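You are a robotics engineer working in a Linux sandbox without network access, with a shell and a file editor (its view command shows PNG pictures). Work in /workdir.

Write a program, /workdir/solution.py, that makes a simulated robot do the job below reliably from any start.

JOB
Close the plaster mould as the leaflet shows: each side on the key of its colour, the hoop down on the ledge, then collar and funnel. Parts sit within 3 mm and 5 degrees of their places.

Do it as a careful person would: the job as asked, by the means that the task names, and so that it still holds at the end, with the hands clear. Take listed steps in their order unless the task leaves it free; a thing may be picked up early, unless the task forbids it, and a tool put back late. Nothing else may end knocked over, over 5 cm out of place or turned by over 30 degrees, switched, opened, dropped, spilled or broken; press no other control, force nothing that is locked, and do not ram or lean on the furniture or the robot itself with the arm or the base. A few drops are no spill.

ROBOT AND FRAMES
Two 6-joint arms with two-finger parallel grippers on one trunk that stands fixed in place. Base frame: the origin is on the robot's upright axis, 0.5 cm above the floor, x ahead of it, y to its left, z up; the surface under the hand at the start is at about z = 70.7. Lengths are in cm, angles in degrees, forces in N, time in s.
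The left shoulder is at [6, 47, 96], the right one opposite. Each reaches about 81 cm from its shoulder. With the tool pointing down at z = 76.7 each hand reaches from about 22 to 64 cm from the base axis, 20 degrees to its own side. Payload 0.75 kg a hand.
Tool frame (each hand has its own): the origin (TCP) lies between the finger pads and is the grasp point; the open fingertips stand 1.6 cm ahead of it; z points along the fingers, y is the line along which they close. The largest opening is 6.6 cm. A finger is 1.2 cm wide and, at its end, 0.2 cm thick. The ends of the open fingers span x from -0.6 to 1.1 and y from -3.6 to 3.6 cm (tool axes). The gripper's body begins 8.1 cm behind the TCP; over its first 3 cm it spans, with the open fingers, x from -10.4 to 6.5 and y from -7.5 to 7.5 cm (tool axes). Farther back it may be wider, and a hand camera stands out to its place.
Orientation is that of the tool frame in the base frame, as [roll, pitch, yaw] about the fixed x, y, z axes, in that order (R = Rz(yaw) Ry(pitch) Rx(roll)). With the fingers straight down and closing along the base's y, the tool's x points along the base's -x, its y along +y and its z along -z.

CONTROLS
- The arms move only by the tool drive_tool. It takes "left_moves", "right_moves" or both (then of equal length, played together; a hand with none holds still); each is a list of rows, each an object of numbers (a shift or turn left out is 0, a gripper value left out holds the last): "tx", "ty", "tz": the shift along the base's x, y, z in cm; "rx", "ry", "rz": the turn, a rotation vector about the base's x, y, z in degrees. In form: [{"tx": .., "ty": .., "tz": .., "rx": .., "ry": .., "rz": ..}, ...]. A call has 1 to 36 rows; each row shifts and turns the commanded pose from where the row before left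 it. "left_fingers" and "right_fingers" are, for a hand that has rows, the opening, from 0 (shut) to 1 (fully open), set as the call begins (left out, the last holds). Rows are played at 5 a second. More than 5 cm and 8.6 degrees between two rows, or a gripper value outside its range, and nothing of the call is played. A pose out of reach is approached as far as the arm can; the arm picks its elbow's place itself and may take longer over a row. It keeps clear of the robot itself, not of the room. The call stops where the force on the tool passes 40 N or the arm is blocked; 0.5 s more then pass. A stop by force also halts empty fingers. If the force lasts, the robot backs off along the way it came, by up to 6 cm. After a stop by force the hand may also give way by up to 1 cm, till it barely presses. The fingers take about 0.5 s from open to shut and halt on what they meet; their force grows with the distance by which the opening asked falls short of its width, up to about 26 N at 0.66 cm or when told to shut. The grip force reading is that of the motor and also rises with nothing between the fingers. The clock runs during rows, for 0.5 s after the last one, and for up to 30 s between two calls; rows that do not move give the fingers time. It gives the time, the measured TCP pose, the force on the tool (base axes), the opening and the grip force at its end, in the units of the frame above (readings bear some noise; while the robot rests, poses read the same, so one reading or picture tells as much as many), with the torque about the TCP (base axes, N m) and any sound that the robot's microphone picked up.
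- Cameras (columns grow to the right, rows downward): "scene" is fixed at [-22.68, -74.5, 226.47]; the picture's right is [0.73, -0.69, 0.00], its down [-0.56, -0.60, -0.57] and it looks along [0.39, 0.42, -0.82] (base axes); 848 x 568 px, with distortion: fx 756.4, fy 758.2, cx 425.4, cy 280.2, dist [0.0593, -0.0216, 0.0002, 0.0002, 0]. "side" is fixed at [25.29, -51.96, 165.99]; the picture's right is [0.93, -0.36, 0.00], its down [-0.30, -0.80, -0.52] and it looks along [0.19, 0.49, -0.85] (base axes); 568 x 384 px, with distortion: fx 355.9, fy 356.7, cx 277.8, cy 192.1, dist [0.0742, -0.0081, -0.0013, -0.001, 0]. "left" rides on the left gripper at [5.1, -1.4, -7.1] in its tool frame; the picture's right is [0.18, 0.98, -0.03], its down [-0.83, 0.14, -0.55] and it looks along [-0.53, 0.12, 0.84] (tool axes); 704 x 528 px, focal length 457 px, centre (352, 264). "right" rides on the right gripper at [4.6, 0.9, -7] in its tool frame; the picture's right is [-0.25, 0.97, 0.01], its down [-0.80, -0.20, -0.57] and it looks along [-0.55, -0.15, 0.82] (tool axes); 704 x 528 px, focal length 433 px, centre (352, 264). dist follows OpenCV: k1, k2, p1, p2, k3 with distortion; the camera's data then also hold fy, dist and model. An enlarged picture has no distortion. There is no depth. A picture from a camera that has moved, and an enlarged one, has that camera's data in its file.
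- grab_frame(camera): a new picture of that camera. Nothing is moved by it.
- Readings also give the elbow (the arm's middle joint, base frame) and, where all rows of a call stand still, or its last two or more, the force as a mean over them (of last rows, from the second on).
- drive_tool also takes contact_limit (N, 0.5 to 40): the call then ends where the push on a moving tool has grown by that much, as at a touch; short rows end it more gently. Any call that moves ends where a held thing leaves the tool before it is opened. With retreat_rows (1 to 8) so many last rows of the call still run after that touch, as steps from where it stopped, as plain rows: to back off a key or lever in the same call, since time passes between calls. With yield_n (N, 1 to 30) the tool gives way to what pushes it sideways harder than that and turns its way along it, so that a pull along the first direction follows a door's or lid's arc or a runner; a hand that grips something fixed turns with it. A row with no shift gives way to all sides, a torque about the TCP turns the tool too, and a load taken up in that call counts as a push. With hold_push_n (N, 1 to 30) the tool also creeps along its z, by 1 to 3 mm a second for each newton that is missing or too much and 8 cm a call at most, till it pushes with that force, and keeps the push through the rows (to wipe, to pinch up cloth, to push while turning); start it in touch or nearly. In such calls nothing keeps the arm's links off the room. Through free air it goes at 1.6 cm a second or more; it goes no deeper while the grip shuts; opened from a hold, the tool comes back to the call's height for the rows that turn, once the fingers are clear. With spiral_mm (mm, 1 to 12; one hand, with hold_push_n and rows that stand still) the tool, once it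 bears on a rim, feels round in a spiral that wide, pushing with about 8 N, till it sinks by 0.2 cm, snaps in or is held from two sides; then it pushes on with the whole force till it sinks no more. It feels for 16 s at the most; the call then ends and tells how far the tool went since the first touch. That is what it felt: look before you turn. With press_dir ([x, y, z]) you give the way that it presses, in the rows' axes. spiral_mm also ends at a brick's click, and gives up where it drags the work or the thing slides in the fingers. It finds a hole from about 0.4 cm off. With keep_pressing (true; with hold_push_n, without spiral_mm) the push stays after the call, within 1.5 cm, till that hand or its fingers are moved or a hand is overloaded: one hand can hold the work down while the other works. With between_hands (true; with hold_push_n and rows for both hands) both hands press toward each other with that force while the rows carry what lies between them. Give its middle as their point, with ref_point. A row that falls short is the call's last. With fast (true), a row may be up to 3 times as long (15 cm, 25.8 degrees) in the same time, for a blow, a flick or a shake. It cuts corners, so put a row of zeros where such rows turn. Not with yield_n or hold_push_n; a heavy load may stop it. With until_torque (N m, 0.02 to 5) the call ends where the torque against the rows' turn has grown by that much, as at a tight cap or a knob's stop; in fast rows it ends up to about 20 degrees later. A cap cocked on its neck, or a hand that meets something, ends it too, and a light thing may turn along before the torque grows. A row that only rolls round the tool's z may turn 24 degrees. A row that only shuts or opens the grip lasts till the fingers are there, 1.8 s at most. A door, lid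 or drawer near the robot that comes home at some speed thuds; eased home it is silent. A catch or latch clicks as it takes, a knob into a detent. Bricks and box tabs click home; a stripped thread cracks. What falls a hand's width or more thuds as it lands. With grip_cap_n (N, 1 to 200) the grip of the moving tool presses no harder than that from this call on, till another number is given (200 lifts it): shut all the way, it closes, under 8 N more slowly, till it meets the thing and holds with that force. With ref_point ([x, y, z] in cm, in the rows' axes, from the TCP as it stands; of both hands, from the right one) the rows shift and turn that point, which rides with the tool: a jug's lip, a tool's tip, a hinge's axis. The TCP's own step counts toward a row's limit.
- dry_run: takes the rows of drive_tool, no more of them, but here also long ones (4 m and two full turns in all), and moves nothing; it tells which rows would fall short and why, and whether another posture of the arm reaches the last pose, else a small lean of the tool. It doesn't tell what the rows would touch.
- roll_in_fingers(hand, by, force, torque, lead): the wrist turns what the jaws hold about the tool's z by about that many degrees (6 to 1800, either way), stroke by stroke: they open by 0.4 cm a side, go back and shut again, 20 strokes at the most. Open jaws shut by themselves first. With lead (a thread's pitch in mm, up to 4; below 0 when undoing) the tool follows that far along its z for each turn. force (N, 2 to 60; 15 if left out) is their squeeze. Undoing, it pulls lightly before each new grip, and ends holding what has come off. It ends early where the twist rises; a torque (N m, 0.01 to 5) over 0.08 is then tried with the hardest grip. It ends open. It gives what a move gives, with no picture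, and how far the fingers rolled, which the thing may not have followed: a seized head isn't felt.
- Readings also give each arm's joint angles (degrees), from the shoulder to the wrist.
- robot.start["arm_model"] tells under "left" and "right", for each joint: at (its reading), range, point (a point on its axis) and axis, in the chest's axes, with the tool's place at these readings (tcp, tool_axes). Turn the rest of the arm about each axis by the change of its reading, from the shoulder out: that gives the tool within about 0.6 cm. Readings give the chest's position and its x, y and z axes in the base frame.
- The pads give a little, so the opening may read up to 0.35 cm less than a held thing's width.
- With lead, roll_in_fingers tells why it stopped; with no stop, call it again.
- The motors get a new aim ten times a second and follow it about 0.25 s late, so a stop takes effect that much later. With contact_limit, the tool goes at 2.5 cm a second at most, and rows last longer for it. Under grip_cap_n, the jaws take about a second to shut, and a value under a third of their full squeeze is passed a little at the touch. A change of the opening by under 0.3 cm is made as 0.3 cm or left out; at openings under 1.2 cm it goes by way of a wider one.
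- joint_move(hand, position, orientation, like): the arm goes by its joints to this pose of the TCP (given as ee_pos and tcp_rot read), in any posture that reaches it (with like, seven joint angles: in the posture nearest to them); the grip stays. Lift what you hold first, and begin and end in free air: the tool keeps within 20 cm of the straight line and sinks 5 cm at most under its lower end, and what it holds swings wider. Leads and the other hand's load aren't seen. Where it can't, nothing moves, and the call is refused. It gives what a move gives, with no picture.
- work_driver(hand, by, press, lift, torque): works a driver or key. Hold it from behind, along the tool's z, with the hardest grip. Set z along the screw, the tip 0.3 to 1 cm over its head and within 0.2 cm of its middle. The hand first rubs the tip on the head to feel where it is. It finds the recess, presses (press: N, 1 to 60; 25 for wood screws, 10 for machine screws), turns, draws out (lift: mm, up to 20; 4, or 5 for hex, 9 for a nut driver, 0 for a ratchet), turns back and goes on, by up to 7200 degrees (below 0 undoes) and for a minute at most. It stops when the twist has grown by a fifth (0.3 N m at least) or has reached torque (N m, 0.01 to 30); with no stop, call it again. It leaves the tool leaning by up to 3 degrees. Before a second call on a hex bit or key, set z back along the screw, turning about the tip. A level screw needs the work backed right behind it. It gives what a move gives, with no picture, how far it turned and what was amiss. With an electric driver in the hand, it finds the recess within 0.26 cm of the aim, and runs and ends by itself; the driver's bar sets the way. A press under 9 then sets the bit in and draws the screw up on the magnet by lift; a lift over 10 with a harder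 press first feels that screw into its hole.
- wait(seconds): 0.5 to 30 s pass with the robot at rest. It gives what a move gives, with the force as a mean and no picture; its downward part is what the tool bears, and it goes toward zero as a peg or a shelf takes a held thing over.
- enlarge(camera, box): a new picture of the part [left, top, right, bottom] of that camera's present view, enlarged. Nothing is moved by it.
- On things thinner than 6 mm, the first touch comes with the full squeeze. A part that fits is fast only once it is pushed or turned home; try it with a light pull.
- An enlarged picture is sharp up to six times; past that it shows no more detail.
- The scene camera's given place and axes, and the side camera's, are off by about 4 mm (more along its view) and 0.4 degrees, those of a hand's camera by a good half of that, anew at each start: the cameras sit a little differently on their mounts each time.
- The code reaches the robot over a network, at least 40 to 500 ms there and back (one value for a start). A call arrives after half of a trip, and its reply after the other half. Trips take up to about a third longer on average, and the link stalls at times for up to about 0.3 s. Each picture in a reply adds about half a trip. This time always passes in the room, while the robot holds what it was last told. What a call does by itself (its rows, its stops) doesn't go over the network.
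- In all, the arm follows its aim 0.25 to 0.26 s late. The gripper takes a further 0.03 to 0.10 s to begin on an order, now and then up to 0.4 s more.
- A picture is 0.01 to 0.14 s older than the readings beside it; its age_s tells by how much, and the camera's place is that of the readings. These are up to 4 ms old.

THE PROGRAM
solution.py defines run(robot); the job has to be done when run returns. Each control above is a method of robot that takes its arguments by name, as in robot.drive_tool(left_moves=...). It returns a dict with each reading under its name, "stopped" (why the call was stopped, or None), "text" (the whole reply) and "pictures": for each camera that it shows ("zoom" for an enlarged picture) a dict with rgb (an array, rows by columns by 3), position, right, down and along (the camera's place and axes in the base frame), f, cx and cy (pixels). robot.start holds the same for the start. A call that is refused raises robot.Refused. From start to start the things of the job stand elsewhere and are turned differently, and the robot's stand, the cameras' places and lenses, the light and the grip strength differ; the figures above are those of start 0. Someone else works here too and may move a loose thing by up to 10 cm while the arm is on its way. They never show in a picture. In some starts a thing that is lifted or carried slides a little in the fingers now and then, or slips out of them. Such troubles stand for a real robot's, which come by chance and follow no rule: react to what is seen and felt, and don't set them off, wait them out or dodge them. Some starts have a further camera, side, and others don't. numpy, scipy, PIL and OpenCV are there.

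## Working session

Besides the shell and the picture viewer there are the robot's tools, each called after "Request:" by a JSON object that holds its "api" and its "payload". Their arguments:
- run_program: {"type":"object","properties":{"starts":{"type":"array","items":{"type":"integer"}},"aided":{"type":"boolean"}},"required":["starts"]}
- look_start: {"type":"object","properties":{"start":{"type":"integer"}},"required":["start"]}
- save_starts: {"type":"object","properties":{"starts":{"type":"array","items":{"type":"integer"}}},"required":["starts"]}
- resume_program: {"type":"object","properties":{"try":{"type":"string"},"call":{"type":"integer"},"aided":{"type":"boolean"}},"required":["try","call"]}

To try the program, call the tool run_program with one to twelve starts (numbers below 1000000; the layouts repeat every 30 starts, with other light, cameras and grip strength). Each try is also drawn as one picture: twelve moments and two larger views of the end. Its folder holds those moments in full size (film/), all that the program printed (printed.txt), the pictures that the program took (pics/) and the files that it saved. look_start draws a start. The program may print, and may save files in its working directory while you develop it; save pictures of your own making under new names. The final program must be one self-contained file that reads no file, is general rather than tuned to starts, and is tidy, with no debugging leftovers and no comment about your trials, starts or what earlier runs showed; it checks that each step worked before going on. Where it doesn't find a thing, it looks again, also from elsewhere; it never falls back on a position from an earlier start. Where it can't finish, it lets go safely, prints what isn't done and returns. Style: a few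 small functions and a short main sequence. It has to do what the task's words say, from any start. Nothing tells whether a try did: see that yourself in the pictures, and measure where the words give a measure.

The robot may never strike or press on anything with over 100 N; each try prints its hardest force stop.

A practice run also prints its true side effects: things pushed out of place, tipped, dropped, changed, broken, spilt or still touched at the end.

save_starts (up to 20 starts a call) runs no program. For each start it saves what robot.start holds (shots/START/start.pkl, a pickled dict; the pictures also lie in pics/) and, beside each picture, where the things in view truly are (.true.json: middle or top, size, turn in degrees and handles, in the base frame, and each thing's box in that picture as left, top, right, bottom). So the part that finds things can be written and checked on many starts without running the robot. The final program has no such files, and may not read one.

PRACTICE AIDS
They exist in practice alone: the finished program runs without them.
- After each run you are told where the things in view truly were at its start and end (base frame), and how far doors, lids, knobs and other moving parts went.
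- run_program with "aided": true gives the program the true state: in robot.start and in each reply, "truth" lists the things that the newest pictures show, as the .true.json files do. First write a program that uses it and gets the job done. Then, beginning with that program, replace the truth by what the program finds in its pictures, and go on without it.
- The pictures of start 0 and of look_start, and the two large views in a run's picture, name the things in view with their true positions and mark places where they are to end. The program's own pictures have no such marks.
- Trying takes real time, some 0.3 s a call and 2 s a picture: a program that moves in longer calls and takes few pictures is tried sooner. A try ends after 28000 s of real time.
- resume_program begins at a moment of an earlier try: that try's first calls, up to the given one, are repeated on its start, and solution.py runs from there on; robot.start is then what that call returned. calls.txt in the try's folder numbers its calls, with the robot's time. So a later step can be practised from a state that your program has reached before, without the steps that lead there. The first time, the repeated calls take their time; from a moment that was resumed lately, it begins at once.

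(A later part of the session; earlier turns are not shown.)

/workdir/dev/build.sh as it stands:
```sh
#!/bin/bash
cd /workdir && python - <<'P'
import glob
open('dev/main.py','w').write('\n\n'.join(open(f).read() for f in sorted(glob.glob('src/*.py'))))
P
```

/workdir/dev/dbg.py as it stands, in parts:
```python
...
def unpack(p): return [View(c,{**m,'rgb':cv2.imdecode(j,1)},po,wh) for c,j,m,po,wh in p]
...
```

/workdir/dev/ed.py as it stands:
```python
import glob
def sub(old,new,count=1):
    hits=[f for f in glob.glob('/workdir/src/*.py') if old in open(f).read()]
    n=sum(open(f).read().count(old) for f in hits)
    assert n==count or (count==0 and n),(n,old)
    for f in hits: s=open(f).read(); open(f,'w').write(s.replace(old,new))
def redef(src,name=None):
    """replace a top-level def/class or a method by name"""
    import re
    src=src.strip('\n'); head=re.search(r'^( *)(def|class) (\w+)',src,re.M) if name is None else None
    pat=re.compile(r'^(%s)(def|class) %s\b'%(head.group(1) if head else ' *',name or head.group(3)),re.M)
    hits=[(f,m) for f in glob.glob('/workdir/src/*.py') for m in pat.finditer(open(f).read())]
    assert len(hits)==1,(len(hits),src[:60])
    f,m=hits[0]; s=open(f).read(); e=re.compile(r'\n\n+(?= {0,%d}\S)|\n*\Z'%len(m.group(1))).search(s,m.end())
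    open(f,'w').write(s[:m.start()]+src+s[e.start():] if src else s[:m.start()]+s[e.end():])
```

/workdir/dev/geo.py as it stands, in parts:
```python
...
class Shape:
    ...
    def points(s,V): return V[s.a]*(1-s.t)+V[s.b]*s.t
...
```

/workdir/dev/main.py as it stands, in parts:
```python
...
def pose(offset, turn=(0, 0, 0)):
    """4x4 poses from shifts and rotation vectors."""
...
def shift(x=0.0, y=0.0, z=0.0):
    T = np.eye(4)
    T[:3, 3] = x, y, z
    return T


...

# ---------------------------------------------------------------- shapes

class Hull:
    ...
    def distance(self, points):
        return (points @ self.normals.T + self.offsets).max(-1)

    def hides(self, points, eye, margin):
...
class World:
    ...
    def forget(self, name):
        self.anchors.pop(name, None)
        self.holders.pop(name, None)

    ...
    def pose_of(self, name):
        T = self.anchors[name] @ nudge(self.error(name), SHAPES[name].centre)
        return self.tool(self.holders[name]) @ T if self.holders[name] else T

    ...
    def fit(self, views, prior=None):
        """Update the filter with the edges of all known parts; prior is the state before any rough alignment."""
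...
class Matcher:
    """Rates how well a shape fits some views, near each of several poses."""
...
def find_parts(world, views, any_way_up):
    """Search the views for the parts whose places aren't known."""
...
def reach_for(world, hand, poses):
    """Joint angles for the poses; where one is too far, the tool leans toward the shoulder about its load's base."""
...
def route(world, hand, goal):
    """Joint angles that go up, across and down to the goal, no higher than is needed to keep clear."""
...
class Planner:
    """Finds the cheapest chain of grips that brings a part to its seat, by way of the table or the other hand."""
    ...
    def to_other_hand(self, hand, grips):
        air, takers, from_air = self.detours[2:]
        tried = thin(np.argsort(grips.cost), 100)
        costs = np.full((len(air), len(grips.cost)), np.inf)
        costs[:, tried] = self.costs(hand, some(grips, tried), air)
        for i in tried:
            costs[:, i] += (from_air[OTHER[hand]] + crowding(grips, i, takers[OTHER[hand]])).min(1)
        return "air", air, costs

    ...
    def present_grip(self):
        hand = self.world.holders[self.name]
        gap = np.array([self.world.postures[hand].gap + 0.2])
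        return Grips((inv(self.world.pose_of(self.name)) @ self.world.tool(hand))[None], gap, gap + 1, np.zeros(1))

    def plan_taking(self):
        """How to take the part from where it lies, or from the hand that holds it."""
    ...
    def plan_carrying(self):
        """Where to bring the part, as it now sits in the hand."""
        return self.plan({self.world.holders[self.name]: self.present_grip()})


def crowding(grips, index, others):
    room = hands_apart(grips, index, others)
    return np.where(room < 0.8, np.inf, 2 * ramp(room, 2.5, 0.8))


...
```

Request:
{"api": "run_program", "payload": {"starts": [213,214,215,217,218,220,221,222,223,224,225,226]}}

```text
start 213: the program ran to its end; ended at 1004 s after 512 calls; force stops 0; side effects: none; picture: runs/023_start213/film.png
truly, at the start (base frame, cm): red-striped mould side middle [47.5, -6.0, 77.2], turned 87.0 degrees; blue-striped mould side middle [65.9, 23.2, 77.2], turned -6.0 degrees; green-striped mould side middle [57.3, -10.3, 77.2], turned -101.0 degrees; black-striped mould side middle [53.3, 17.1, 77.2], turned -40.0 degrees; mould hoop middle [51.7, 33.2, 73.8], turned -31.0 degrees; mould collar middle [62.3, -27.2, 74.3], turned 168.0 degrees; slip funnel middle [45.6, -18.8, 75.8], turned -16.0 degrees; mould foot middle [58.6, 5.8, 74.6], turned -93.0 degrees; grey project board middle [58.6, 5.8, 72.4], turned -93.0 degrees; middle desk unit top drawer middle [53.5, 6.6, 60.9], slid to 0.0 (shut 0.0, open 31.3)
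truly, at the end (base frame, cm): red-striped mould side middle [61.7, 2.6, 79.9], turned -48.0 degrees; blue-striped mould side middle [61.8, 8.8, 79.9], turned 43.0 degrees; green-striped mould side middle [55.6, 9.1, 79.9], turned 132.0 degrees; black-striped mould side middle [55.4, 2.9, 79.9], turned -136.0 degrees; mould hoop middle [58.6, 6.0, 80.0], turned 179.0 degrees; mould collar middle [58.6, 5.8, 84.9], turned -3.0 degrees; slip funnel middle [58.6, 5.9, 87.8], turned 12.0 degrees; mould foot middle [58.6, 5.8, 74.6], turned -93.0 degrees; grey project board middle [58.6, 5.8, 72.4], turned -93.0 degrees
truly, parts that move: middle desk unit top drawer slides from 0 (shut) to 313 (open) mm: 0 at the start, 0 to 0 on the way, 0 at the end; middle desk unit second drawer slides from 0 (shut) to 313 (open) mm: 0 at the start, 0 to 0 on the way, 0 at the end; middle desk unit third drawer slides from 0 (shut) to 313 (open) mm: 0 at the start, 0 to 0 on the way, 0 at the end; middle desk unit fourth drawer slides from 0 (shut) to 313 (open) mm: 0 at the start, 0 to 0 on the way, 0 at the end
Setback: the right arm didn't get there: stopped in row 4 (right hand): the held thing left the tool; the commanded pose is now the measured one
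Setback: the left arm didn't get there: stopped in row 6 (left hand): the held thing left the tool; the commanded pose is now the measured one
Setback: the collar part isn't where it was expected
Setback: the right arm has no free way
Setback: the collar part doesn't come to rest on the table
Setback: the collar part doesn't come to rest on the table
The mould is closed.
calls 512 pics 256 real 1900 cpu 249 setbacks 8

start 214: the simulator could not run this start; take another

start 215: the simulator could not run this start; take another

start 217: the simulator could not run this start; take another

start 218: the program ran to its end; ended at 629 s after 341 calls; force stops 0; side effects: none; picture: runs/023_start218/film.png
truly, at the start (base frame, cm): red-striped mould side middle [41.0, -24.2, 76.5], turned -53.0 degrees; blue-striped mould side middle [56.6, -25.4, 76.5], turned -52.0 degrees; green-striped mould side middle [47.8, 10.4, 76.5], turned 68.0 degrees; black-striped mould side middle [57.4, 7.5, 76.5], turned 153.0 degrees; mould hoop middle [58.1, 27.8, 73.2], turned 91.0 degrees; mould collar middle [62.1, -38.0, 73.6], turned -106.0 degrees; slip funnel middle [41.6, -33.7, 75.2], turned 78.0 degrees; mould foot middle [54.5, -6.7, 74.0], turned -94.0 degrees; grey project board middle [54.5, -6.7, 71.7], turned -94.0 degrees; middle desk unit top drawer middle [49.4, -5.9, 60.3], slid to 0.0 (shut 0.0, open 31.3)
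truly, at the end (base frame, cm): red-striped mould side middle [57.4, -10.0, 79.1], turned -48.0 degrees; blue-striped mould side middle [57.8, -4.0, 79.1], turned 41.0 degrees; green-striped mould side middle [51.8, -3.5, 79.1], turned 131.0 degrees; black-striped mould side middle [51.4, -9.5, 79.1], turned -139.0 degrees; mould hoop middle [54.5, -6.8, 79.2], turned -5.0 degrees; mould collar middle [54.5, -6.7, 83.9], turned -109.0 degrees; slip funnel middle [54.4, -6.8, 86.8], turned 55.0 degrees; mould foot middle [54.5, -6.7, 74.0], turned -94.0 degrees; grey project board middle [54.5, -6.7, 71.7], turned -94.0 degrees
truly, parts that move: middle desk unit top drawer slides from 0 (shut) to 313 (open) mm: 0 at the start, 0 to 0 on the way, 0 at the end; middle desk unit second drawer slides from 0 (shut) to 313 (open) mm: 0 at the start, 0 to 0 on the way, 0 at the end; middle desk unit third drawer slides from 0 (shut) to 313 (open) mm: 36.9 at the start, 36.9 to 36.9 on the way, 36.9 at the end; middle desk unit fourth drawer slides from 0 (shut) to 313 (open) mm: 0 at the start, 0 to 0 on the way, 0 at the end; left desk unit top drawer slides from 0 (shut) to 313 (open) mm: 44.8 at the start, 44.8 to 44.8 on the way, 44.8 at the end
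The mould is closed.
calls 341 pics 190 real 1485 cpu 203 setbacks 0

start 220: the simulator could not run this start; take another

start 221: the program ran to its end; ended at 812 s after 386 calls; force stops 0; side effects: none; picture: runs/023_start221/film.png
truly, at the start (base frame, cm): red-striped mould side middle [52.5, -15.6, 76.4], turned -44.0 degrees; blue-striped mould side middle [53.8, 1.9, 76.4], turned 44.0 degrees; green-striped mould side middle [46.4, 32.2, 76.4], turned -12.0 degrees; black-striped mould side middle [61.7, 30.0, 76.4], turned 42.0 degrees; mould hoop middle [65.4, 46.9, 73.3], turned 96.0 degrees; mould collar middle [65.4, -12.6, 73.7], turned 157.0 degrees; slip funnel middle [59.3, -29.0, 74.1], turned -34.0 degrees; mould foot middle [59.4, 13.6, 74.1], turned -86.0 degrees; grey project board middle [59.4, 13.6, 72.0], turned -86.0 degrees; middle desk unit top drawer middle [54.2, 13.7, 60.5], slid to 0.0 (shut 0.0, open 31.3)
truly, at the end (base frame, cm): red-striped mould side middle [62.5, 11.0, 78.8], turned -40.0 degrees; blue-striped mould side middle [62.1, 16.5, 78.8], turned 49.0 degrees; green-striped mould side middle [56.4, 16.1, 78.8], turned 139.0 degrees; black-striped mould side middle [56.9, 10.4, 78.8], turned -131.0 degrees; mould hoop middle [59.5, 13.4, 79.0], turned 4.0 degrees; mould collar middle [59.4, 13.5, 83.4], turned 175.0 degrees; slip funnel middle [59.5, 13.5, 86.0], turned 1.0 degrees; mould foot middle [59.4, 13.5, 74.1], turned -86.0 degrees; grey project board middle [59.4, 13.6, 72.0], turned -86.0 degrees
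truly, parts that move: middle desk unit top drawer slides from 0 (shut) to 313 (open) mm: 0 at the start, 0 to 0 on the way, 0 at the end; middle desk unit second drawer slides from 0 (shut) to 313 (open) mm: 0 at the start, 0 to 0 on the way, 0 at the end; middle desk unit third drawer slides from 0 (shut) to 313 (open) mm: 0 at the start, 0 to 0 on the way, 0 at the end; middle desk unit fourth drawer slides from 0 (shut) to 313 (open) mm: 56.8 at the start, 56.8 to 56.8 on the way, 56.8 at the end; left desk unit top drawer slides from 0 (shut) to 313 (open) mm: 0 at the start, 0 to 0 on the way, 0 at the end; left desk unit second drawer slides from 0 (shut) to 313 (open) mm: 0 at the start, 0 to 0 on the way, 0 at the end
The mould is closed.
calls 386 pics 215 real 1530 cpu 237 setbacks 0

start 222: the program ran to its end; ended at 735 s after 410 calls; force stops 0; side effects: none; picture: runs/023_start222/film.png
truly, at the start (base frame, cm): red-striped mould side middle [59.3, 27.1, 75.6], turned 134.0 degrees; blue-striped mould side middle [44.5, 27.6, 75.6], turned 139.0 degrees; green-striped mould side middle [50.0, -12.8, 75.6], turned 135.0 degrees; black-striped mould side middle [62.6, -1.8, 75.6], turned 149.0 degrees; mould hoop middle [47.3, 43.9, 72.5], turned 24.0 degrees; mould collar middle [61.4, -14.1, 72.9], turned 94.0 degrees; slip funnel middle [57.4, -29.5, 73.8], turned 149.0 degrees; mould foot middle [54.3, 10.6, 73.2], turned -83.0 degrees; grey project board middle [54.3, 10.6, 71.1], turned -83.0 degrees
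truly, at the end (base frame, cm): red-striped mould side middle [57.5, 8.1, 78.1], turned -38.0 degrees; blue-striped mould side middle [56.9, 13.8, 78.1], turned 52.0 degrees; green-striped mould side middle [51.2, 13.2, 78.1], turned 141.0 degrees; black-striped mould side middle [51.8, 7.4, 78.1], turned -129.0 degrees; mould hoop middle [54.3, 10.5, 78.2], turned 5.0 degrees; mould collar middle [54.3, 10.7, 82.7], turned 102.0 degrees; slip funnel middle [54.3, 10.6, 85.4], turned -135.0 degrees; mould foot middle [54.4, 10.6, 73.2], turned -83.0 degrees; grey project board middle [54.3, 10.6, 71.1], turned -83.0 degrees
truly, parts that move: middle desk unit top drawer slides from 0 (shut) to 313 (open) mm: 0 at the start, 0 to 0 on the way, 0 at the end
Setback: the collar part has moved
The mould is closed.
calls 410 pics 226 real 1729 cpu 242 setbacks 1

start 223: the simulator could not run this start; take another

start 224: the program ran to its end; ended at 531 s after 296 calls; force stops 0; side effects: none; picture: runs/023_start224/film.png
truly, at the start (base frame, cm): red-striped mould side middle [43.2, -11.5, 76.2], turned 127.0 degrees; blue-striped mould side middle [32.8, 8.3, 72.8], turned 136.0 degrees; green-striped mould side middle [42.9, 17.3, 76.2], turned 5.0 degrees; black-striped mould side middle [59.0, -14.6, 76.2], turned 152.0 degrees; mould hoop middle [52.2, 30.6, 72.9], turned -62.0 degrees; mould collar middle [57.2, -29.9, 73.4], turned 121.0 degrees; slip funnel middle [44.9, -27.5, 74.9], turned -23.0 degrees; mould foot middle [50.2, 1.7, 73.7], turned -89.0 degrees; grey project board middle [50.2, 1.7, 71.5], turned -89.0 degrees
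truly, at the end (base frame, cm): red-striped mould side middle [53.2, -1.3, 78.7], turned -44.0 degrees; blue-striped mould side middle [53.1, 4.7, 78.7], turned 46.0 degrees; green-striped mould side middle [47.3, 4.6, 78.7], turned 136.0 degrees; black-striped mould side middle [47.2, -1.2, 78.7], turned -134.0 degrees; mould hoop middle [50.2, 1.7, 78.8], turned -179.0 degrees; mould collar middle [50.2, 1.8, 83.4], turned 75.0 degrees; slip funnel middle [50.1, 1.7, 86.2], turned 116.0 degrees; mould foot middle [50.2, 1.7, 73.7], turned -89.0 degrees; grey project board middle [50.2, 1.7, 71.5], turned -89.0 degrees
truly, parts that move: middle desk unit top drawer slides from 0 (shut) to 313 (open) mm: 0 at the start, 0 to 0 on the way, 0 at the end; middle desk unit second drawer slides from 0 (shut) to 313 (open) mm: 0 at the start, 0 to 0 on the way, 0 at the end; middle desk unit third drawer slides from 0 (shut) to 313 (open) mm: 0 at the start, 0 to 0 on the way, 0 at the end; middle desk unit fourth drawer slides from 0 (shut) to 313 (open) mm: 0 at the start, 0 to 0 on the way, 0 at the end
The mould is closed.
calls 296 pics 172 real 1385 cpu 173 setbacks 0

start 225: the simulator could not run this start; take another

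start 226: the program did not end by itself; ended at 75 s after 39 calls; force stops 0; side effects: mould red is still touched; picture: runs/023_start226/film.png
truly, at the start (base frame, cm): red-striped mould side middle [46.4, -11.9, 73.3], turned 149.0 degrees; blue-striped mould side middle [65.9, 20.3, 76.5], turned 145.0 degrees; green-striped mould side middle [48.4, 15.4, 76.5], turned 167.0 degrees; black-striped mould side middle [67.2, -8.6, 76.5], turned 91.0 degrees; mould hoop middle [59.5, 40.1, 73.4], turned 161.0 degrees; mould collar middle [62.6, -19.2, 73.8], turned 168.0 degrees; slip funnel middle [60.1, -34.6, 74.2], turned -69.0 degrees; mould foot middle [61.5, 6.1, 74.2], turned -83.0 degrees; grey project board middle [61.5, 6.1, 72.1], turned -83.0 degrees
truly, at the end (base frame, cm): red-striped mould side middle [40.0, 0.0, 93.1], turned -168.0 degrees; blue-striped mould side middle [65.9, 20.3, 76.5], turned 145.0 degrees; green-striped mould side middle [48.5, 15.4, 76.5], turned 167.0 degrees; black-striped mould side middle [67.2, -8.6, 76.5], turned 91.0 degrees; mould hoop middle [59.5, 40.1, 73.4], turned 161.0 degrees; mould collar middle [62.6, -19.2, 73.8], turned 168.0 degrees; slip funnel middle [60.1, -34.6, 74.2], turned -69.0 degrees; mould foot middle [61.6, 6.1, 74.2], turned -83.0 degrees; grey project board middle [61.6, 6.1, 72.1], turned -83.0 degrees; middle desk unit top drawer middle [56.4, 6.0, 60.6], slid to 0.0 (shut 0.0, open 31.3)
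truly, parts that move: middle desk unit top drawer slides from 0 (shut) to 313 (open) mm: 0 at the start, 0 to 0 on the way, 0 at the end; middle desk unit second drawer slides from 0 (shut) to 313 (open) mm: 0 at the start, 0 to 0 on the way, 0 at the end; middle desk unit third drawer slides from 0 (shut) to 313 (open) mm: 0 at the start, 0 to 0 on the way, 0 at the end; middle desk unit fourth drawer slides from 0 (shut) to 313 (open) mm: 0 at the start, 0 to 0 on the way, 0 at the end
```

```bash
cd /workdir; df -h . /tmp | cat; free -m; cat /sys/fs/cgroup/memory.max /sys/fs/cgroup/memory.peak 2>/dev/null; cat /sys/fs/cgroup/memory.events 2>/dev/null; du -sh runs; ls -d runs/023*; ls -la runs/023_start226; cat runs/023_start226/printed.txt; tail -5 runs/023_start226/log.txt; tail -3 runs/023_start226/calls.txt | cut -c1-200; ps aux --sort=-rss | head -5 | cut -c1-200
```

```text
Filesystem      Size  Used Avail Use% Mounted on
/dev/vda        252G   11G   71G  13% /
/dev/vda        252G   11G   71G  13% /
               total        used        free      shared  buff/cache   available
Mem:            3984         389        3114          13         726        3595
Swap:              0           0           0
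8.6G	runs
runs/023_start213
runs/023_start214
runs/023_start215
runs/023_start217
runs/023_start218
runs/023_start220
runs/023_start221
runs/023_start222
runs/023_start223
runs/023_start224
runs/023_start225
runs/023_start226
total 1348
drwxr-xr-x  5 agent agent    4096 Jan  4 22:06 .
drwxr-xr-x 87 agent agent    4096 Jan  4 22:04 ..
-rw-r--r--  1 agent agent     744 Jan  1  1970 calls.txt
drwxr-xr-x  2 agent agent    4096 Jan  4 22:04 dbg
drwxr-xr-x  2 agent agent    4096 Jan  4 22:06 film
-rw-r--r--  1 agent agent 1340674 Jan  1  1970 film.png
-rw-r--r--  1 agent agent     605 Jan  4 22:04 log.txt
-rw-r--r--  1 agent agent    1714 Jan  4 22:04 moves.txt
drwxr-xr-x  2 agent agent    4096 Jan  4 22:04 pics
-rw-r--r--  1 agent agent       0 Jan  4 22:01 printed.txt
-rw-r--r--  1 agent agent     138 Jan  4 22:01 solution.py
[23 55s]  look red riscle 0.86/2.3 chg (-0.00 -0.00 0.00|-0.0 0.0 0.0) 
[31 67s]  grip 3.24 33.9
[35 69s]  look red riscle 0.76/1.8 chg (-0.01 -0.05 0.09|-0.3 -0.0 0.0) 
[35 69s] PLAN red right air 18.8 L90 C90 b2 z1.6 w3.44 cam-
[39 74s]  look red siscri 0.74/1.7 chg (0.14 0.27 0.10|-0.4 0.4 -0.1) 
37 74.4 s enlarge
38 74.5 s enlarge
39 74.6 s enlarge
USER       PID %CPU %MEM    VSZ   RSS TTY      STAT START   TIME COMMAND
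root         1  0.5  0.3  66836 14828 ?        S<Ll 15:33   2:28 /process_api --firecracker-init --addr 0.0.0.0:2024 --max-ws-buffer-size 32768 --block-local-connections --log-vsock-port 5002 --contro
agent    13481  0.0  0.1   7112  4220 ?        R    22:34   0:00 ps aux --sort=-rss
agent    13483  0.0  0.0   7696  3376 ?        S    22:34   0:00 cut -c1-200
```

```bash
cd /workdir; cat src/b_views.py; sed -n 130,500p src/c_world.py
```

```text
# ---------------------------------------------------------------- pictures

Posture = namedtuple("Posture", "q gap")


def ramp(value, zero, one):
    return np.clip((value - zero) / (one - zero), 0, 1)


def white_of(rgb, fallback):
    """The colour of the whitest things in a picture, if it shows any."""
    pixels = rgb.reshape(-1, 3)[::7]
    white = np.median(pixels[pixels.min(1) >= np.percentile(pixels.min(1), 98.5)], axis=0)
    return white if white.min() > max(0.75 * white.max(), 0.85 * fallback.min()) else fallback


def colour_maps(image):
    """How well each pixel of a white-balanced picture fits each of COLOURS."""
    r, g, b = cv2.split(image + 0.02)
    high, low = np.maximum(np.maximum(r, g), b), np.minimum(np.minimum(r, g), b)
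    return np.stack([
        ramp(low / high, 0.69, 0.84) * ramp(r - 2 * np.maximum(b - r, -0.025), 0.32, 0.43),
        ramp(r / g, 1.5, 1.9) * ramp(b / g, 0.6, 0.8),
        ramp(b / r, 1.35, 1.7) * ramp(b / g, 1.15, 1.3),
        ramp(g / r, 1.15, 1.4) * ramp(g / b, 1.05, 1.2),
        ramp(high, 0.48, 0.36) * ramp(low / high, 0.55, 0.7),
        np.maximum(ramp(r / g, 1.36, 1.52) * ramp(r / b, 1.6, 2.0), ramp(r, 0.96, 1.0) * ramp(r / b, 2.2, 2.6)),
        ramp(b / r, 1.35, 1.65)])


class View:
    """One picture, with the postures of the arms when it was taken."""

    def __init__(self, camera, picture, postures, white):
        self.camera, self.postures = camera, postures
        self.image = cv2.GaussianBlur((picture["rgb"] / white).astype(np.float32), (0, 0), 0.8)
        self.size = np.array(self.image.shape[1::-1])
        self.f, self.centre = picture["f"], np.array([picture["cx"], picture["cy"]])
        axes = np.array([picture["right"], picture["down"], picture["along"]]).T
        self.mount = pose(picture["position"], Rotation.from_matrix(axes).as_rotvec())
        if camera in HANDS:
            self.mount = inv(links(camera, postures[camera].q)[2]) @ self.mount
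        self.colours = colour_maps(self.image)
        self.edge_maps = {}

    def pixels(self, points):
        """Picture places of points given in the camera's frame."""
        return points[..., :2] / np.maximum(points[..., 2:], 0.1) * self.f + self.centre

    def indices(self, points):
        uv = np.clip(self.pixels(points) + 0.5, 0, self.size - 1).astype(int)
        return uv[..., 1], uv[..., 0]

    def edge_distances(self, colour):
        """Pixel distances to the nearest edge beside that colour, for eight directions of its normal."""
        if colour not in self.edge_maps:
            slopes = np.stack([cv2.Sobel(self.image, -1, 1, 0), cv2.Sobel(self.image, -1, 0, 1)])
            dx, dy = np.take_along_axis(slopes, (slopes ** 2).sum(0).argmax(2)[None, ..., None], 3)[..., 0]
            edges = cv2.Canny(np.int16(dx * 1000), np.int16(dy * 1000), 80, 170, L2gradient=True) > 0
            edges &= cv2.dilate(self.colours[colour], np.ones((5, 5))) > 0.5
            direction = np.arctan2(dy[edges], dx[edges]) / np.pi * 8
            blank = np.ones((8,) + edges.shape, np.uint8)
            blank[:, edges] = np.abs((direction - np.arange(8)[:, None] + 4) % 8 - 4) > 1
            self.edge_maps[colour] = np.stack([cv2.distanceTransform(b, cv2.DIST_L2, 3).clip(0, 255).round()
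                                               .astype(np.uint8) for b in blank])
        return self.edge_maps[colour]

    def find_edges(self, uv, normals, spread, colour):
        """How far along its normal the likeliest edge lies from each place, and how clear it is."""
        reach = int(min(2.5 * spread + 3, 60))
        steps = np.arange(-reach, reach + 1.0)
        along = normals[:, ::-1] * (1, -1)
        lines = [np.float32(uv[:, None] + k * along[:, None] + normals[:, None] * steps[:, None]) for k in (0, -1.5, 1.5)]
        profile = sum(cv2.remap(self.image, line, None, cv2.INTER_LINEAR, None, cv2.BORDER_REPLICATE) for line in lines)
        beside = cv2.dilate(cv2.remap(self.colours[colour], lines[0], None, cv2.INTER_LINEAR), np.ones((1, 9)))
        slope = norm(np.gradient(profile / 3, axis=1), axis=2)
        before, here, after = slope[:, :-2], slope[:, 1:-1], slope[:, 2:]
        clarity = (here > before) * (here >= after) * beside[:, 1:-1] * ramp(here, 0.008, 0.04)
        offset = steps[1:-1] + 0.5 * (before - after) / np.minimum(before - 2 * here + after, -1e-6)
        best = np.arange(len(uv)), (clarity * np.exp(-0.5 * (steps[1:-1] / (1.3 * spread + 1)) ** 2)).argmax(1)
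        return offset[best].clip(-reach, reach), clarity[best]
        offsets, clarity = view.find_edges(view.pixels(seen), across[:, :2], doubt / pixel.mean(), shape.colour)
        return H, offsets * pixel, clarity / max(1, clarity.sum() / 30), 0.025 + 0.4 * pixel

    def fit(self, views, prior=None):
        """Update the filter with the edges of all known parts; prior is the state before any rough alignment."""
        prior = self.x.copy() if prior is None else prior
        part_moves = {name: sum(self.jacobian(key, lambda: self.pose_of(name), WORK_CENTRE)
                                for key in (name, hand) if key) for name, hand in self.holders.items()}
        camera_moves = [self.jacobian(v.camera, lambda: self.camera(v), WORK_CENTRE) for v in views]
        known = information = inv(self.P)
        for step, reach in enumerate((0.35, 0.25, 0.16, 0.1, 0.06, 0.04)):
            if step % 3 == 0:
                sights = [(view, name, self.outline(view, name), J - K)
                          for view, K in zip(views, camera_moves) for name, J in part_moves.items()]
            rows = [self.measure(*sight, reach) for sight in sights if len(sight[2]) >= 12]
            if not rows:
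                break
            H, offsets, clarity, noise = map(np.concatenate, zip(*rows))
            wanted = offsets + H @ (self.x - prior)
            for slack in (reach, reach / 2, reach / 4):
                weights = clarity / noise ** 2 / (1 + ((wanted - H @ (self.x - prior)) / (noise + slack)) ** 2) ** 2
                information = known + (H.T * weights) @ H
                self.x = prior + np.linalg.solve(information, (H.T * weights) @ wanted)
        self.P = inv(information)
        self.P = (self.P + self.P.T) / 2


class Matcher:
    """Rates how well a shape fits some views, near each of several poses."""

    def __init__(self, world, views, kind, bases):
        self.shape, self.bases, self.sights = SHAPES[kind], bases, []
        self.centre = world.middle(kind, bases).mean(0)
        self.evidence, self.caution = np.zeros(len(bases)), 0.06 * len(views)
        for view in views:
            C = world.camera(view)
            aspects = [self.shape.rough_aspect(local(T, C[:3, 3])) for T in bases]
            edges = np.array([np.resize(thin(e, 70), 70) for e, _ in aspects])
            spots = np.array([self.pick_spots(s) for _, s in aspects])
            points = apply(bases, np.hstack([self.shape.edges[edges], self.shape.spots[spots]]) * world.scale)
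            showing = world.shows(view, points, kind)
            if showing.mean() > 0.1:
                tangents = self.shape.tangents[edges] @ np.swapaxes(bases[:, :3, :3], 1, 2) @ C[:3, :3]
                across = np.cross(local(C, points[:, :70]), tangents)
                directions = np.round(np.arctan2(across[..., 1], across[..., 0]) / np.pi * 8).astype(int) % 8
                self.sights.append((view, inv(C), points, showing, directions, self.shape.spot_colours[spots]))
                self.evidence += showing[:, :70].mean(1)

    def pick_spots(self, spots):
        return np.resize(np.r_[thin(spots[self.shape.marks[spots]], 10), thin(spots, 20)], 30)

    def __call__(self, moves, blur):
        """Scores from 0 to 1 for each base pose under each move; edges count if within about blur."""
        total = np.zeros((len(self.bases), moves.shape[-3]))
        for view, into_camera, points, showing, directions, colours in self.sights:
            seen = apply(np.float32(into_camera @ moves), np.float32(points[:, None]))
            v, u = view.indices(seen)
            gaps = view.edge_distances(self.shape.colour)[directions[:, None], v[..., :70], u[..., :70]]
            near = 1 / (1 + (gaps / (0.7 + blur * view.f / max(seen[:, 0, :, 2].mean(), 1))) ** 2)
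            right = view.colours[colours[:, None], v[..., 70:], u[..., 70:]] * showing[:, None, 70:]
            fill = (right.sum(2) + 0.5) / (showing[:, 70:].sum(1)[:, None] + 1)
            total += (near * showing[:, None, :70]).mean(2) * fill
        return total / (self.evidence[:, None] + self.caution + 1e-6)

    def climb(self, covariance, blur):
        """The best twist for each base pose, drawn from a covariance and narrowed down, and its score."""
        rng, count = np.random.default_rng(0), len(self.bases)
        best = np.zeros((count, 12, 6))
        for step in range(9):
            centred = best - best.mean(1, keepdims=True)
            root = np.linalg.cholesky(covariance * 0.3 ** step + np.swapaxes(centred, 1, 2) @ centred / 24)
            parents = np.repeat(best, 60 if step == 0 else 16, axis=1)
            twists = np.hstack([best, parents + rng.normal(size=parents.shape) @ np.swapaxes(root, 1, 2)])
            scores = self(nudge(twists, self.centre), max(blur * 0.7 ** step, 0.12))
            odds = scores - 0.002 * ((twists @ inv(covariance)) * twists).sum(2)
            top = np.arange(count)[:, None], np.argsort(-odds, axis=1)[:, :12]
            best = twists[top]
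        return best[:, 0], scores[top][:, 0]


def rate(world, views, name, T=None):
    """How well the part fits the views at a pose, and how much of it they show."""
    matcher = Matcher(world, views, name, (world.pose_of(name) if T is None else T)[None])
    return matcher(np.eye(4)[None], 0.12)[0, 0], matcher.evidence[0]


def best_spins(world, views, kind, T):
    """The three turns of a nearly round part about its axis that fit best."""
    spun = T @ rot(Z, np.arange(0, 360, 5) * DEG)
    return spun[np.argsort(-Matcher(world, views, kind, spun)(np.eye(4)[None], 0.3)[:, 0])[:3]]


def refine(world, views, kind, poses, amount):
    """The score and the pose of the best fit near any of the poses."""
    for share in (1, 0.35):
        matcher = Matcher(world, views, kind, poses)
        twists, scores = matcher.climb(np.diag((amount * share) ** 2), amount[0] * share)
        poses = nudge(twists, matcher.centre) @ poses
        if kind in ("foot", "hoop") and share == 1 and len(poses) > 1:
            poses = best_spins(world, views, kind, poses[scores.argmax()])
    return scores.max(), poses[scores.argmax()]


def align(world, view):
    """Correct a camera roughly, by a resting part that it shows well; says whether the view is of use."""
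    matchers = {name: Matcher(world, [view], name, world.pose_of(name)[None])
                for name, hand in world.holders.items() if not hand}
    doubt = np.inf
    for name in sorted(matchers, key=lambda name: -matchers[name].evidence[0] * SHAPES[name].radius)[:3]:
        matcher = matchers[name]
        if matcher.evidence[0] < 0.35 and np.isfinite(doubt):
            break
        K = (world.jacobian(view.camera, lambda: world.camera(view), matcher.centre)
             - world.jacobian(name, lambda: world.pose_of(name), matcher.centre))
        K[3:, world.slots[name]] = 0
        covariance = K @ world.P @ K.T
        doubt = np.sqrt(np.trace(covariance[:3, :3]))
        if doubt < 0.35 or matcher.evidence[0] < 0.35:
            break
        twists, scores = matcher.climb(covariance * 1.5, min(doubt, 1.5))
        if scores[0] > 0.35:
            world.x -= world.P @ K.T @ np.linalg.solve(covariance, twists[0])
            return True
    return doubt < 0.6


# ---------------------------------------------------------------- finding things

SIDE_RESTS = (0, -93, 98)
REST_TILTS = {"side": SIDE_RESTS, "funnel": (0, 58, 180), "collar": (0, 180)}
YAW_STEPS = {"side": np.arange(0, 360, 15), "foot": np.arange(-10, 11, 10), "hoop": np.arange(0, 180, 30),
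             "collar": np.zeros(1), "funnel": np.arange(0, 360, 20)}
TABLE_GRID = np.stack(np.meshgrid(np.arange(-58, 58, 0.5), np.arange(-24, 32, 0.5), [1.2], indexing="ij"), -1)[:, :, 0]


def resting(world, kind, place, turns):
    """Poses of a part that rests, turned so against the board, with its middle over a place."""
    poses = world.board @ turns
    poses[:, :3, 3] += (*place[:2], world.board[2, 3] + 26) - world.middle(kind, poses)
    for _ in range(14):
        poses[:, 2, 3] -= clearance(world, apply(poses, SHAPES[kind].skin * world.scale), kind).min(1)
    return poses


def rests(world, kind, T):
    """Whether a part at that pose lies on the table, the board or the mould."""
    x, y, z = local(world.board, world.middle(kind, T))
    gap = clearance(world, apply(T, SHAPES[kind].skin * world.scale), kind).min()
    return kind == "foot" or abs(gap) < 0.9 and (z < 8 or np.hypot(x, y) < 9)


def likely_places(world, views, kind):
    """Places on the table where the views agree on seeing the part's colour."""
    shape = SHAPES[kind]
    points = apply(world.board, TABLE_GRID)
    votes, voters = 0, 0.25 * len(views)
    for view in views:
        showing = world.shows(view, points)
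        votes += showing * view.colours[shape.colour][view.indices(local(world.camera(view), points))]
        voters += showing
    width = {"hoop": 25, "foot": 21, "collar": 17}.get(kind, 9)
    agreement = (votes / voters) ** 2
    heat = cv2.blur(agreement, (width, width)) - cv2.blur(agreement, (3 * width, 3 * width))
    if kind == "foot":
        heat *= (np.abs(TABLE_GRID[..., :2]) < (32, 14)).all(2)
    if world.leaflet is not None:
        x, y, _ = np.moveaxis(local(world.leaflet, points), -1, 0)
        heat *= (np.abs(x) > 23) | (y < 13)
    places, least = [], max(0.2 * heat.max(), 0.004)
    while heat.max() > least and len(places) < (40 if kind == "foot" else 16):
        places.append(points[np.unravel_index(heat.argmax(), heat.shape)])
        heat[norm(points - places[-1], axis=2) < 4.5] = 0
    return places


def candidates(world, views, kind, count, any_way_up=False):
    """Distinct (score, pose) of a shape, of which count rest on the table; the best first."""
    turns = np.concatenate([rot(Z, YAW_STEPS[kind] * DEG) @ rot(Y, tilt * DEG) for tilt in REST_TILTS.get(kind, (0,))])
    places = likely_places(world, views, kind)
    if any_way_up and kind != "foot":
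        random_turns = Rotation.random(700 if kind == "side" else 150, random_state=0).as_rotvec()
        turns, places = np.vstack([turns, pose((0, 0, 0), random_turns)]), places[:4 * count]
        places += list(apply(world.board, box((-4, 0, 4), (-4, 0, 4), (0,))[::2]))
    steps = np.linspace(-3, 3, 9)
    moves, rough = pose(box(steps, steps, (0,))), []
    for place in places:
        bases = resting(world, kind, place, turns)
        scores = Matcher(world, views, kind, bases)(moves, 0.5)
        top = np.argsort(-scores.max(1))[:6 if kind == "side" else 3]
        rough.append((scores.max(), moves[scores.argmax(1)[top]] @ bases[top]))
    rough = sorted(rough, key=lambda r: -r[0])[:count + 5]
    found = []
    for score, T in sorted((refine(world, views, kind, poses, spread(0.5, 7)) for _, poses in rough), key=lambda r: -r[0]):
        taken = [U for _, U in found] + [world.pose_of(name) for name in SIDES if kind == "side" and name in world.anchors]
        apart = all(norm(world.middle(kind, T) - world.middle(kind, U)) > 2.8 for U in taken)
        if score > 0.3 and apart and rests(world, kind, T):
            found.append((score, T))
    return found


def stripe_shows(world, views, name, T):
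    """How far a side at that pose bears the stripe of that name; a quarter where no view tells."""
    shape, hits = SHAPES[name], [0.25] * 2
    for view in views:
        C = world.camera(view)
        spots = shape.aspect(local(T, C[:3, 3]) / world.scale)[1]
        points = apply(T, shape.spots[spots[shape.spot_colours[spots] != shape.colour]] * world.scale)
        where = view.indices(local(C, points[world.shows(view, points)]))
        hits += list(view.colours[COLOURS.index(name)][where])
    return np.mean(hits)


def find_foot(world, views):
    """Place the foot by the view that shows it best."""
    found = [hit for view in views for hit in candidates(world, [view], "foot", 1)]
    score, T = max(found, key=lambda hit: hit[0], default=(0, None))
    if score > 0.45:
        level = shift(*T[:3, 3]) @ rot(Z, np.arctan2(T[1, 0], T[0, 0]))
        world.put("foot", level, np.array([2.5, 2.5, 1.5, 0.1 * DEG, 0.1 * DEG, 4 * DEG]))


def find_leaflet(world, views):
    """Find where the leaflet stands behind the board: white within its outline, and not just outside it."""
    x, z, _ = box((-22, -20.2, -12, -4, 4, 12, 20.2, 22), (-0.6, 0.9, 6, 12, 18, 25.3, 27.3), (0,)).T
    face, sign = np.c_[x, 15 + 0.577 * z, z - 1], np.where((np.abs(x) < 21) & (0 < z) & (z < 26), 1, -1)
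    world.leaflet, T = None, world.board
    for reach, counts in (((36, 0, 0), (49, 1, 1)), ((2, 4, 9), (5, 9, 7)), ((0.7, 0.7, 2), (5, 5, 5))):
        steps = box(*(np.linspace(-r, r, n) for r, n in zip(reach, counts)))
        poses = T @ nudge(np.c_[steps[:, :2], 0 * steps, steps[:, 2] * DEG], face.mean(0))
        points = apply(poses, face)
        white = sum(world.shows(view, points) * (view.colours[0][view.indices(local(world.camera(view), points))] - 0.5)
                    for view in views)
        T = poses[(white @ sign).argmax()]
    world.leaflet = T


def find_parts(world, views, any_way_up):
    """Search the views for the parts whose places aren't known."""
    for name in ("foot", "hoop", "funnel", "collar"):
        if name not in world.anchors:
            for score, T in candidates(world, views, name, 1, any_way_up)[:1]:
                if score > 0.42:
                    world.put(name, T, spread(0.3, 4))
    missing = [name for name in SIDES if name not in world.anchors]
    found = [(score, T, {name: stripe_shows(world, views, name, T) for name in missing})
             for score, T in (candidates(world, views, "side", len(missing), any_way_up) if missing else [])]
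    for score, T, stripes in sorted(found, key=lambda f: -f[0] - 0.5 * max(f[2].values())):
        name = max(missing, key=stripes.get, default=None)
        if name and (stripes[name] > 0.35 or stripes[name] > 0.1 and len(missing) == 1 and score > 0.5):
            world.put(name, T, spread(0.3, 4))
            missing.remove(name)
```

```bash
cd /workdir; export OMP_NUM_THREADS=1 OPENBLAS_NUM_THREADS=1; cat > dev/t_mem.py <<'E'
import sys,pickle,resource,time,tracemalloc; sys.path.insert(0,'dev')
from dbg import *
mem=lambda: resource.getrusage(0).ru_maxrss//1024
tracemalloc.start()
def rep(s):
    global t
    c,p=tracemalloc.get_traced_memory(); print(s,'now',c>>20,'peak',p>>20,'rss',mem(),'t %.1f'%(time.time()-t)); tracemalloc.reset_peak(); t=time.time()
t=time.time(); rep('import')
w,p,_=pickle.load(open('runs/023_start226/dbg/012_survey.pkl','rb')); vs=unpack(p); rep('views %d %s'%(len(vs),vs[0].image.shape))
[v.colours for v in vs]; rep('colours')
find_parts(w,vs,False); rep('find')
w.fit(vs); rep('fit')
for n in('red','funnel','collar'): w.forget(n)
find_parts(w,vs,True); rep('find any'); print(sorted(w.anchors))
del vs
w,name=pickle.load(open('runs/023_start226/dbg/012_plan.pkl','rb'))
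p=Planner(w,name); rep('grips'); r=p.plan_taking(); rep('plan %.2f'%r.cost)
route(w,r.hand,reach_for(w,r.hand,(w.pose_of(name)@r.grip.pose@shift(z=-5))[None])[0]); rep('route')
w,name=pickle.load(open('runs/023_start226/dbg/035_plan.pkl','rb')); p.world=w; p.plan_carrying()
r=crowding(p.present_grip(),0,p.grips); rep('crowding')
E
python dev/t_mem.py
```

```text
import now 0 peak 0 rss 123 t 0.0
views 7 (572, 848, 3) now 103 peak 113 rss 247 t 0.4
colours now 103 peak 103 rss 247 t 0.0
find now 161 peak 199 rss 350 t 31.2
fit now 161 peak 188 rss 350 t 1.8
find any now 167 peak 573 rss 765 t 141.2
['black', 'blue', 'collar', 'foot', 'funnel', 'green', 'hoop', 'red']
grips now 7 peak 167 rss 765 t 0.7
plan 23.85 now 8 peak 276 rss 765 t 15.9
route now 8 peak 11 rss 765 t 0.0
crowding now 8 peak 303 rss 765 t 1.9
```

```bash
cd /workdir; export OMP_NUM_THREADS=1 OPENBLAS_NUM_THREADS=1; cat > /tmp/e.py <<'E'
import sys; sys.path.insert(0,'dev')
from ed import *
sub('''# ---------------------------------------------------------------- shapes
''','''def in_batches(function, items, size):
    """The function's results for the items, worked out a few at a time to spare memory."""
    return np.concatenate([function(items[first:first + size]) for first in range(0, max(len(items), 1), size)])


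# ---------------------------------------------------------------- shapes
''')
sub('''        return (points @ self.normals.T + self.offsets).max(-1)
''','''        flat = in_batches(lambda p: (self.normals @ p.T + self.offsets[:, None]).max(0), points.reshape(-1, 3), 4000)
        return flat.reshape(points.shape[:-1])
''')
sub('''        scores = Matcher(world, views, kind, bases)(moves, 0.5)
''','''        scores = in_batches(lambda batch: Matcher(world, views, kind, batch)(moves, 0.5), bases, 72)
''')
E
python /tmp/e.py; dev/build.sh; python dev/t_mem.py; grep -v "  look" runs/023_start213/log.txt | cut -c1-170 | tail -42
```

```text
import now 0 peak 0 rss 123 t 0.0
views 7 (572, 848, 3) now 103 peak 113 rss 246 t 0.3
colours now 103 peak 103 rss 246 t 0.0
find now 161 peak 199 rss 350 t 32.7
fit now 161 peak 188 rss 350 t 1.6
find any now 167 peak 207 rss 351 t 82.5
['black', 'blue', 'collar', 'foot', 'funnel', 'green', 'hoop', 'red']
grips now 7 peak 167 rss 351 t 0.6
plan 23.85 now 8 peak 276 rss 504 t 14.1
route now 8 peak 10 rss 504 t 0.0
crowding now 8 peak 91 rss 504 t 0.5
[137 288s] PLAN blue left seat 0.0 L30 C0 b33 z6.3 w2.36 cam+
[152 320s] PLAN green right table 9.8 L30 C0 b12 z6.3 w2.45 cam-
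[165 361s]  grip 2.25 31.7
[169 363s] PLAN green right table 8.3 L29 C1 b11 z6.3 w2.45 cam-
[178 384s] PLAN green left seat 2.3 L30 C0 b-31 z7.2 w2.33 cam-
[188 405s]  grip 2.18 32.0
[190 407s] PLAN green left seat 0.4 L30 C2 b-32 z7.3 w2.38 cam-
[206 435s] PLAN black left seat 1.5 L30 C0 b-5 z7.2 w2.33 cam-
[217 455s]  grip 2.21 32.2
[220 458s] PLAN black left seat 0.4 L30 C0 b-6 z6.9 w2.41 cam-
[234 485s] PLAN hoop left seat 1.1 L35 C0 b180 z0.6 w1.38 cam+
[242 504s]  grip 1.32 32.1
[243 506s] STOPPED drive_tool stopped in row 6 (left hand): the held thing left the tool; the commanded pose is now the measured one
[243 506s] SETBACK follow the left arm didn't get there: stopped in row 6 (left hand): the held thing left the tool; the commanded pose is now the measured one
[247 509s] SETBACK look the hoop part isn't in the fingers
[271 547s] recheck missing ['hoop']
[271 547s] survey ['black', 'blue', 'collar', 'foot', 'funnel', 'green', 'hoop', 'red']
[271 547s] PLAN hoop left seat 0.7 L35 C0 b-0 z0.6 w1.38 cam-
[281 584s]  grip 1.32 32.2
[283 586s] PLAN hoop left seat 0.4 L35 C0 b-0 z0.6 w1.52 cam-
[302 624s] PLAN collar right seat 5.1 L50 C0 b-130 z1.8 w3.85 cam-
[314 648s]  grip 3.23 31.9
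[317 650s] PLAN collar right table 9.9 L59 C10 b-50 z-0.7 w3.32 cam-
[329 694s] PLAN collar right seat 5.0 L50 C0 b-115 z1.8 w3.85 cam-
[334 697s] SETBACK look the collar part isn't where it was expected
[356 731s] recheck missing ['collar']
[356 731s] survey ['black', 'blue', 'collar', 'foot', 'funnel', 'green', 'hoop', 'red']
[356 731s] PLAN collar right seat 5.4 L50 C0 b70 z1.8 w3.85 cam-
[366 759s]  grip 3.21 31.3
[369 761s] PLAN collar right seat 1.6 L48 C1 b69 z1.8 w3.38 cam-
[369 761s] SETBACK travel the right arm has no free way
[389 791s] SETBACK withdraw the collar part doesn't come to rest on the table
[406 822s] SETBACK withdraw the collar part doesn't come to rest on the table
[442 879s] recheck missing []
[442 879s] survey ['black', 'blue', 'collar', 'foot', 'funnel', 'green', 'hoop', 'red']
[442 879s] PLAN collar left seat 2.6 L40 C0 b66 z1.8 w3.26 cam-
[455 907s]  grip 3.09 32.1
[459 910s] PLAN collar left seat 0.0 L40 C0 b66 z1.7 w3.29 cam-
[474 938s] PLAN funnel right seat 4.0 L50 C0 b68 z5.2 w0.54 cam-
[487 963s]  grip 0.27 32.1
[491 965s] PLAN funnel right seat 2.1 L49 C1 b68 z5.1 w0.47 cam-
[512 1002s] END red(0.06 0.09 0.01|-0.1 0.3 -0.6) blue(-0.02 -0.05 0.03|-0.2 -0.0 -0.2) green(0.04 -0.02 0.04|0.0 -0.2 -1.0) black(0.01 -0.01 0.07|-0.2 -0.0 0.7) hoop(0.1
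```

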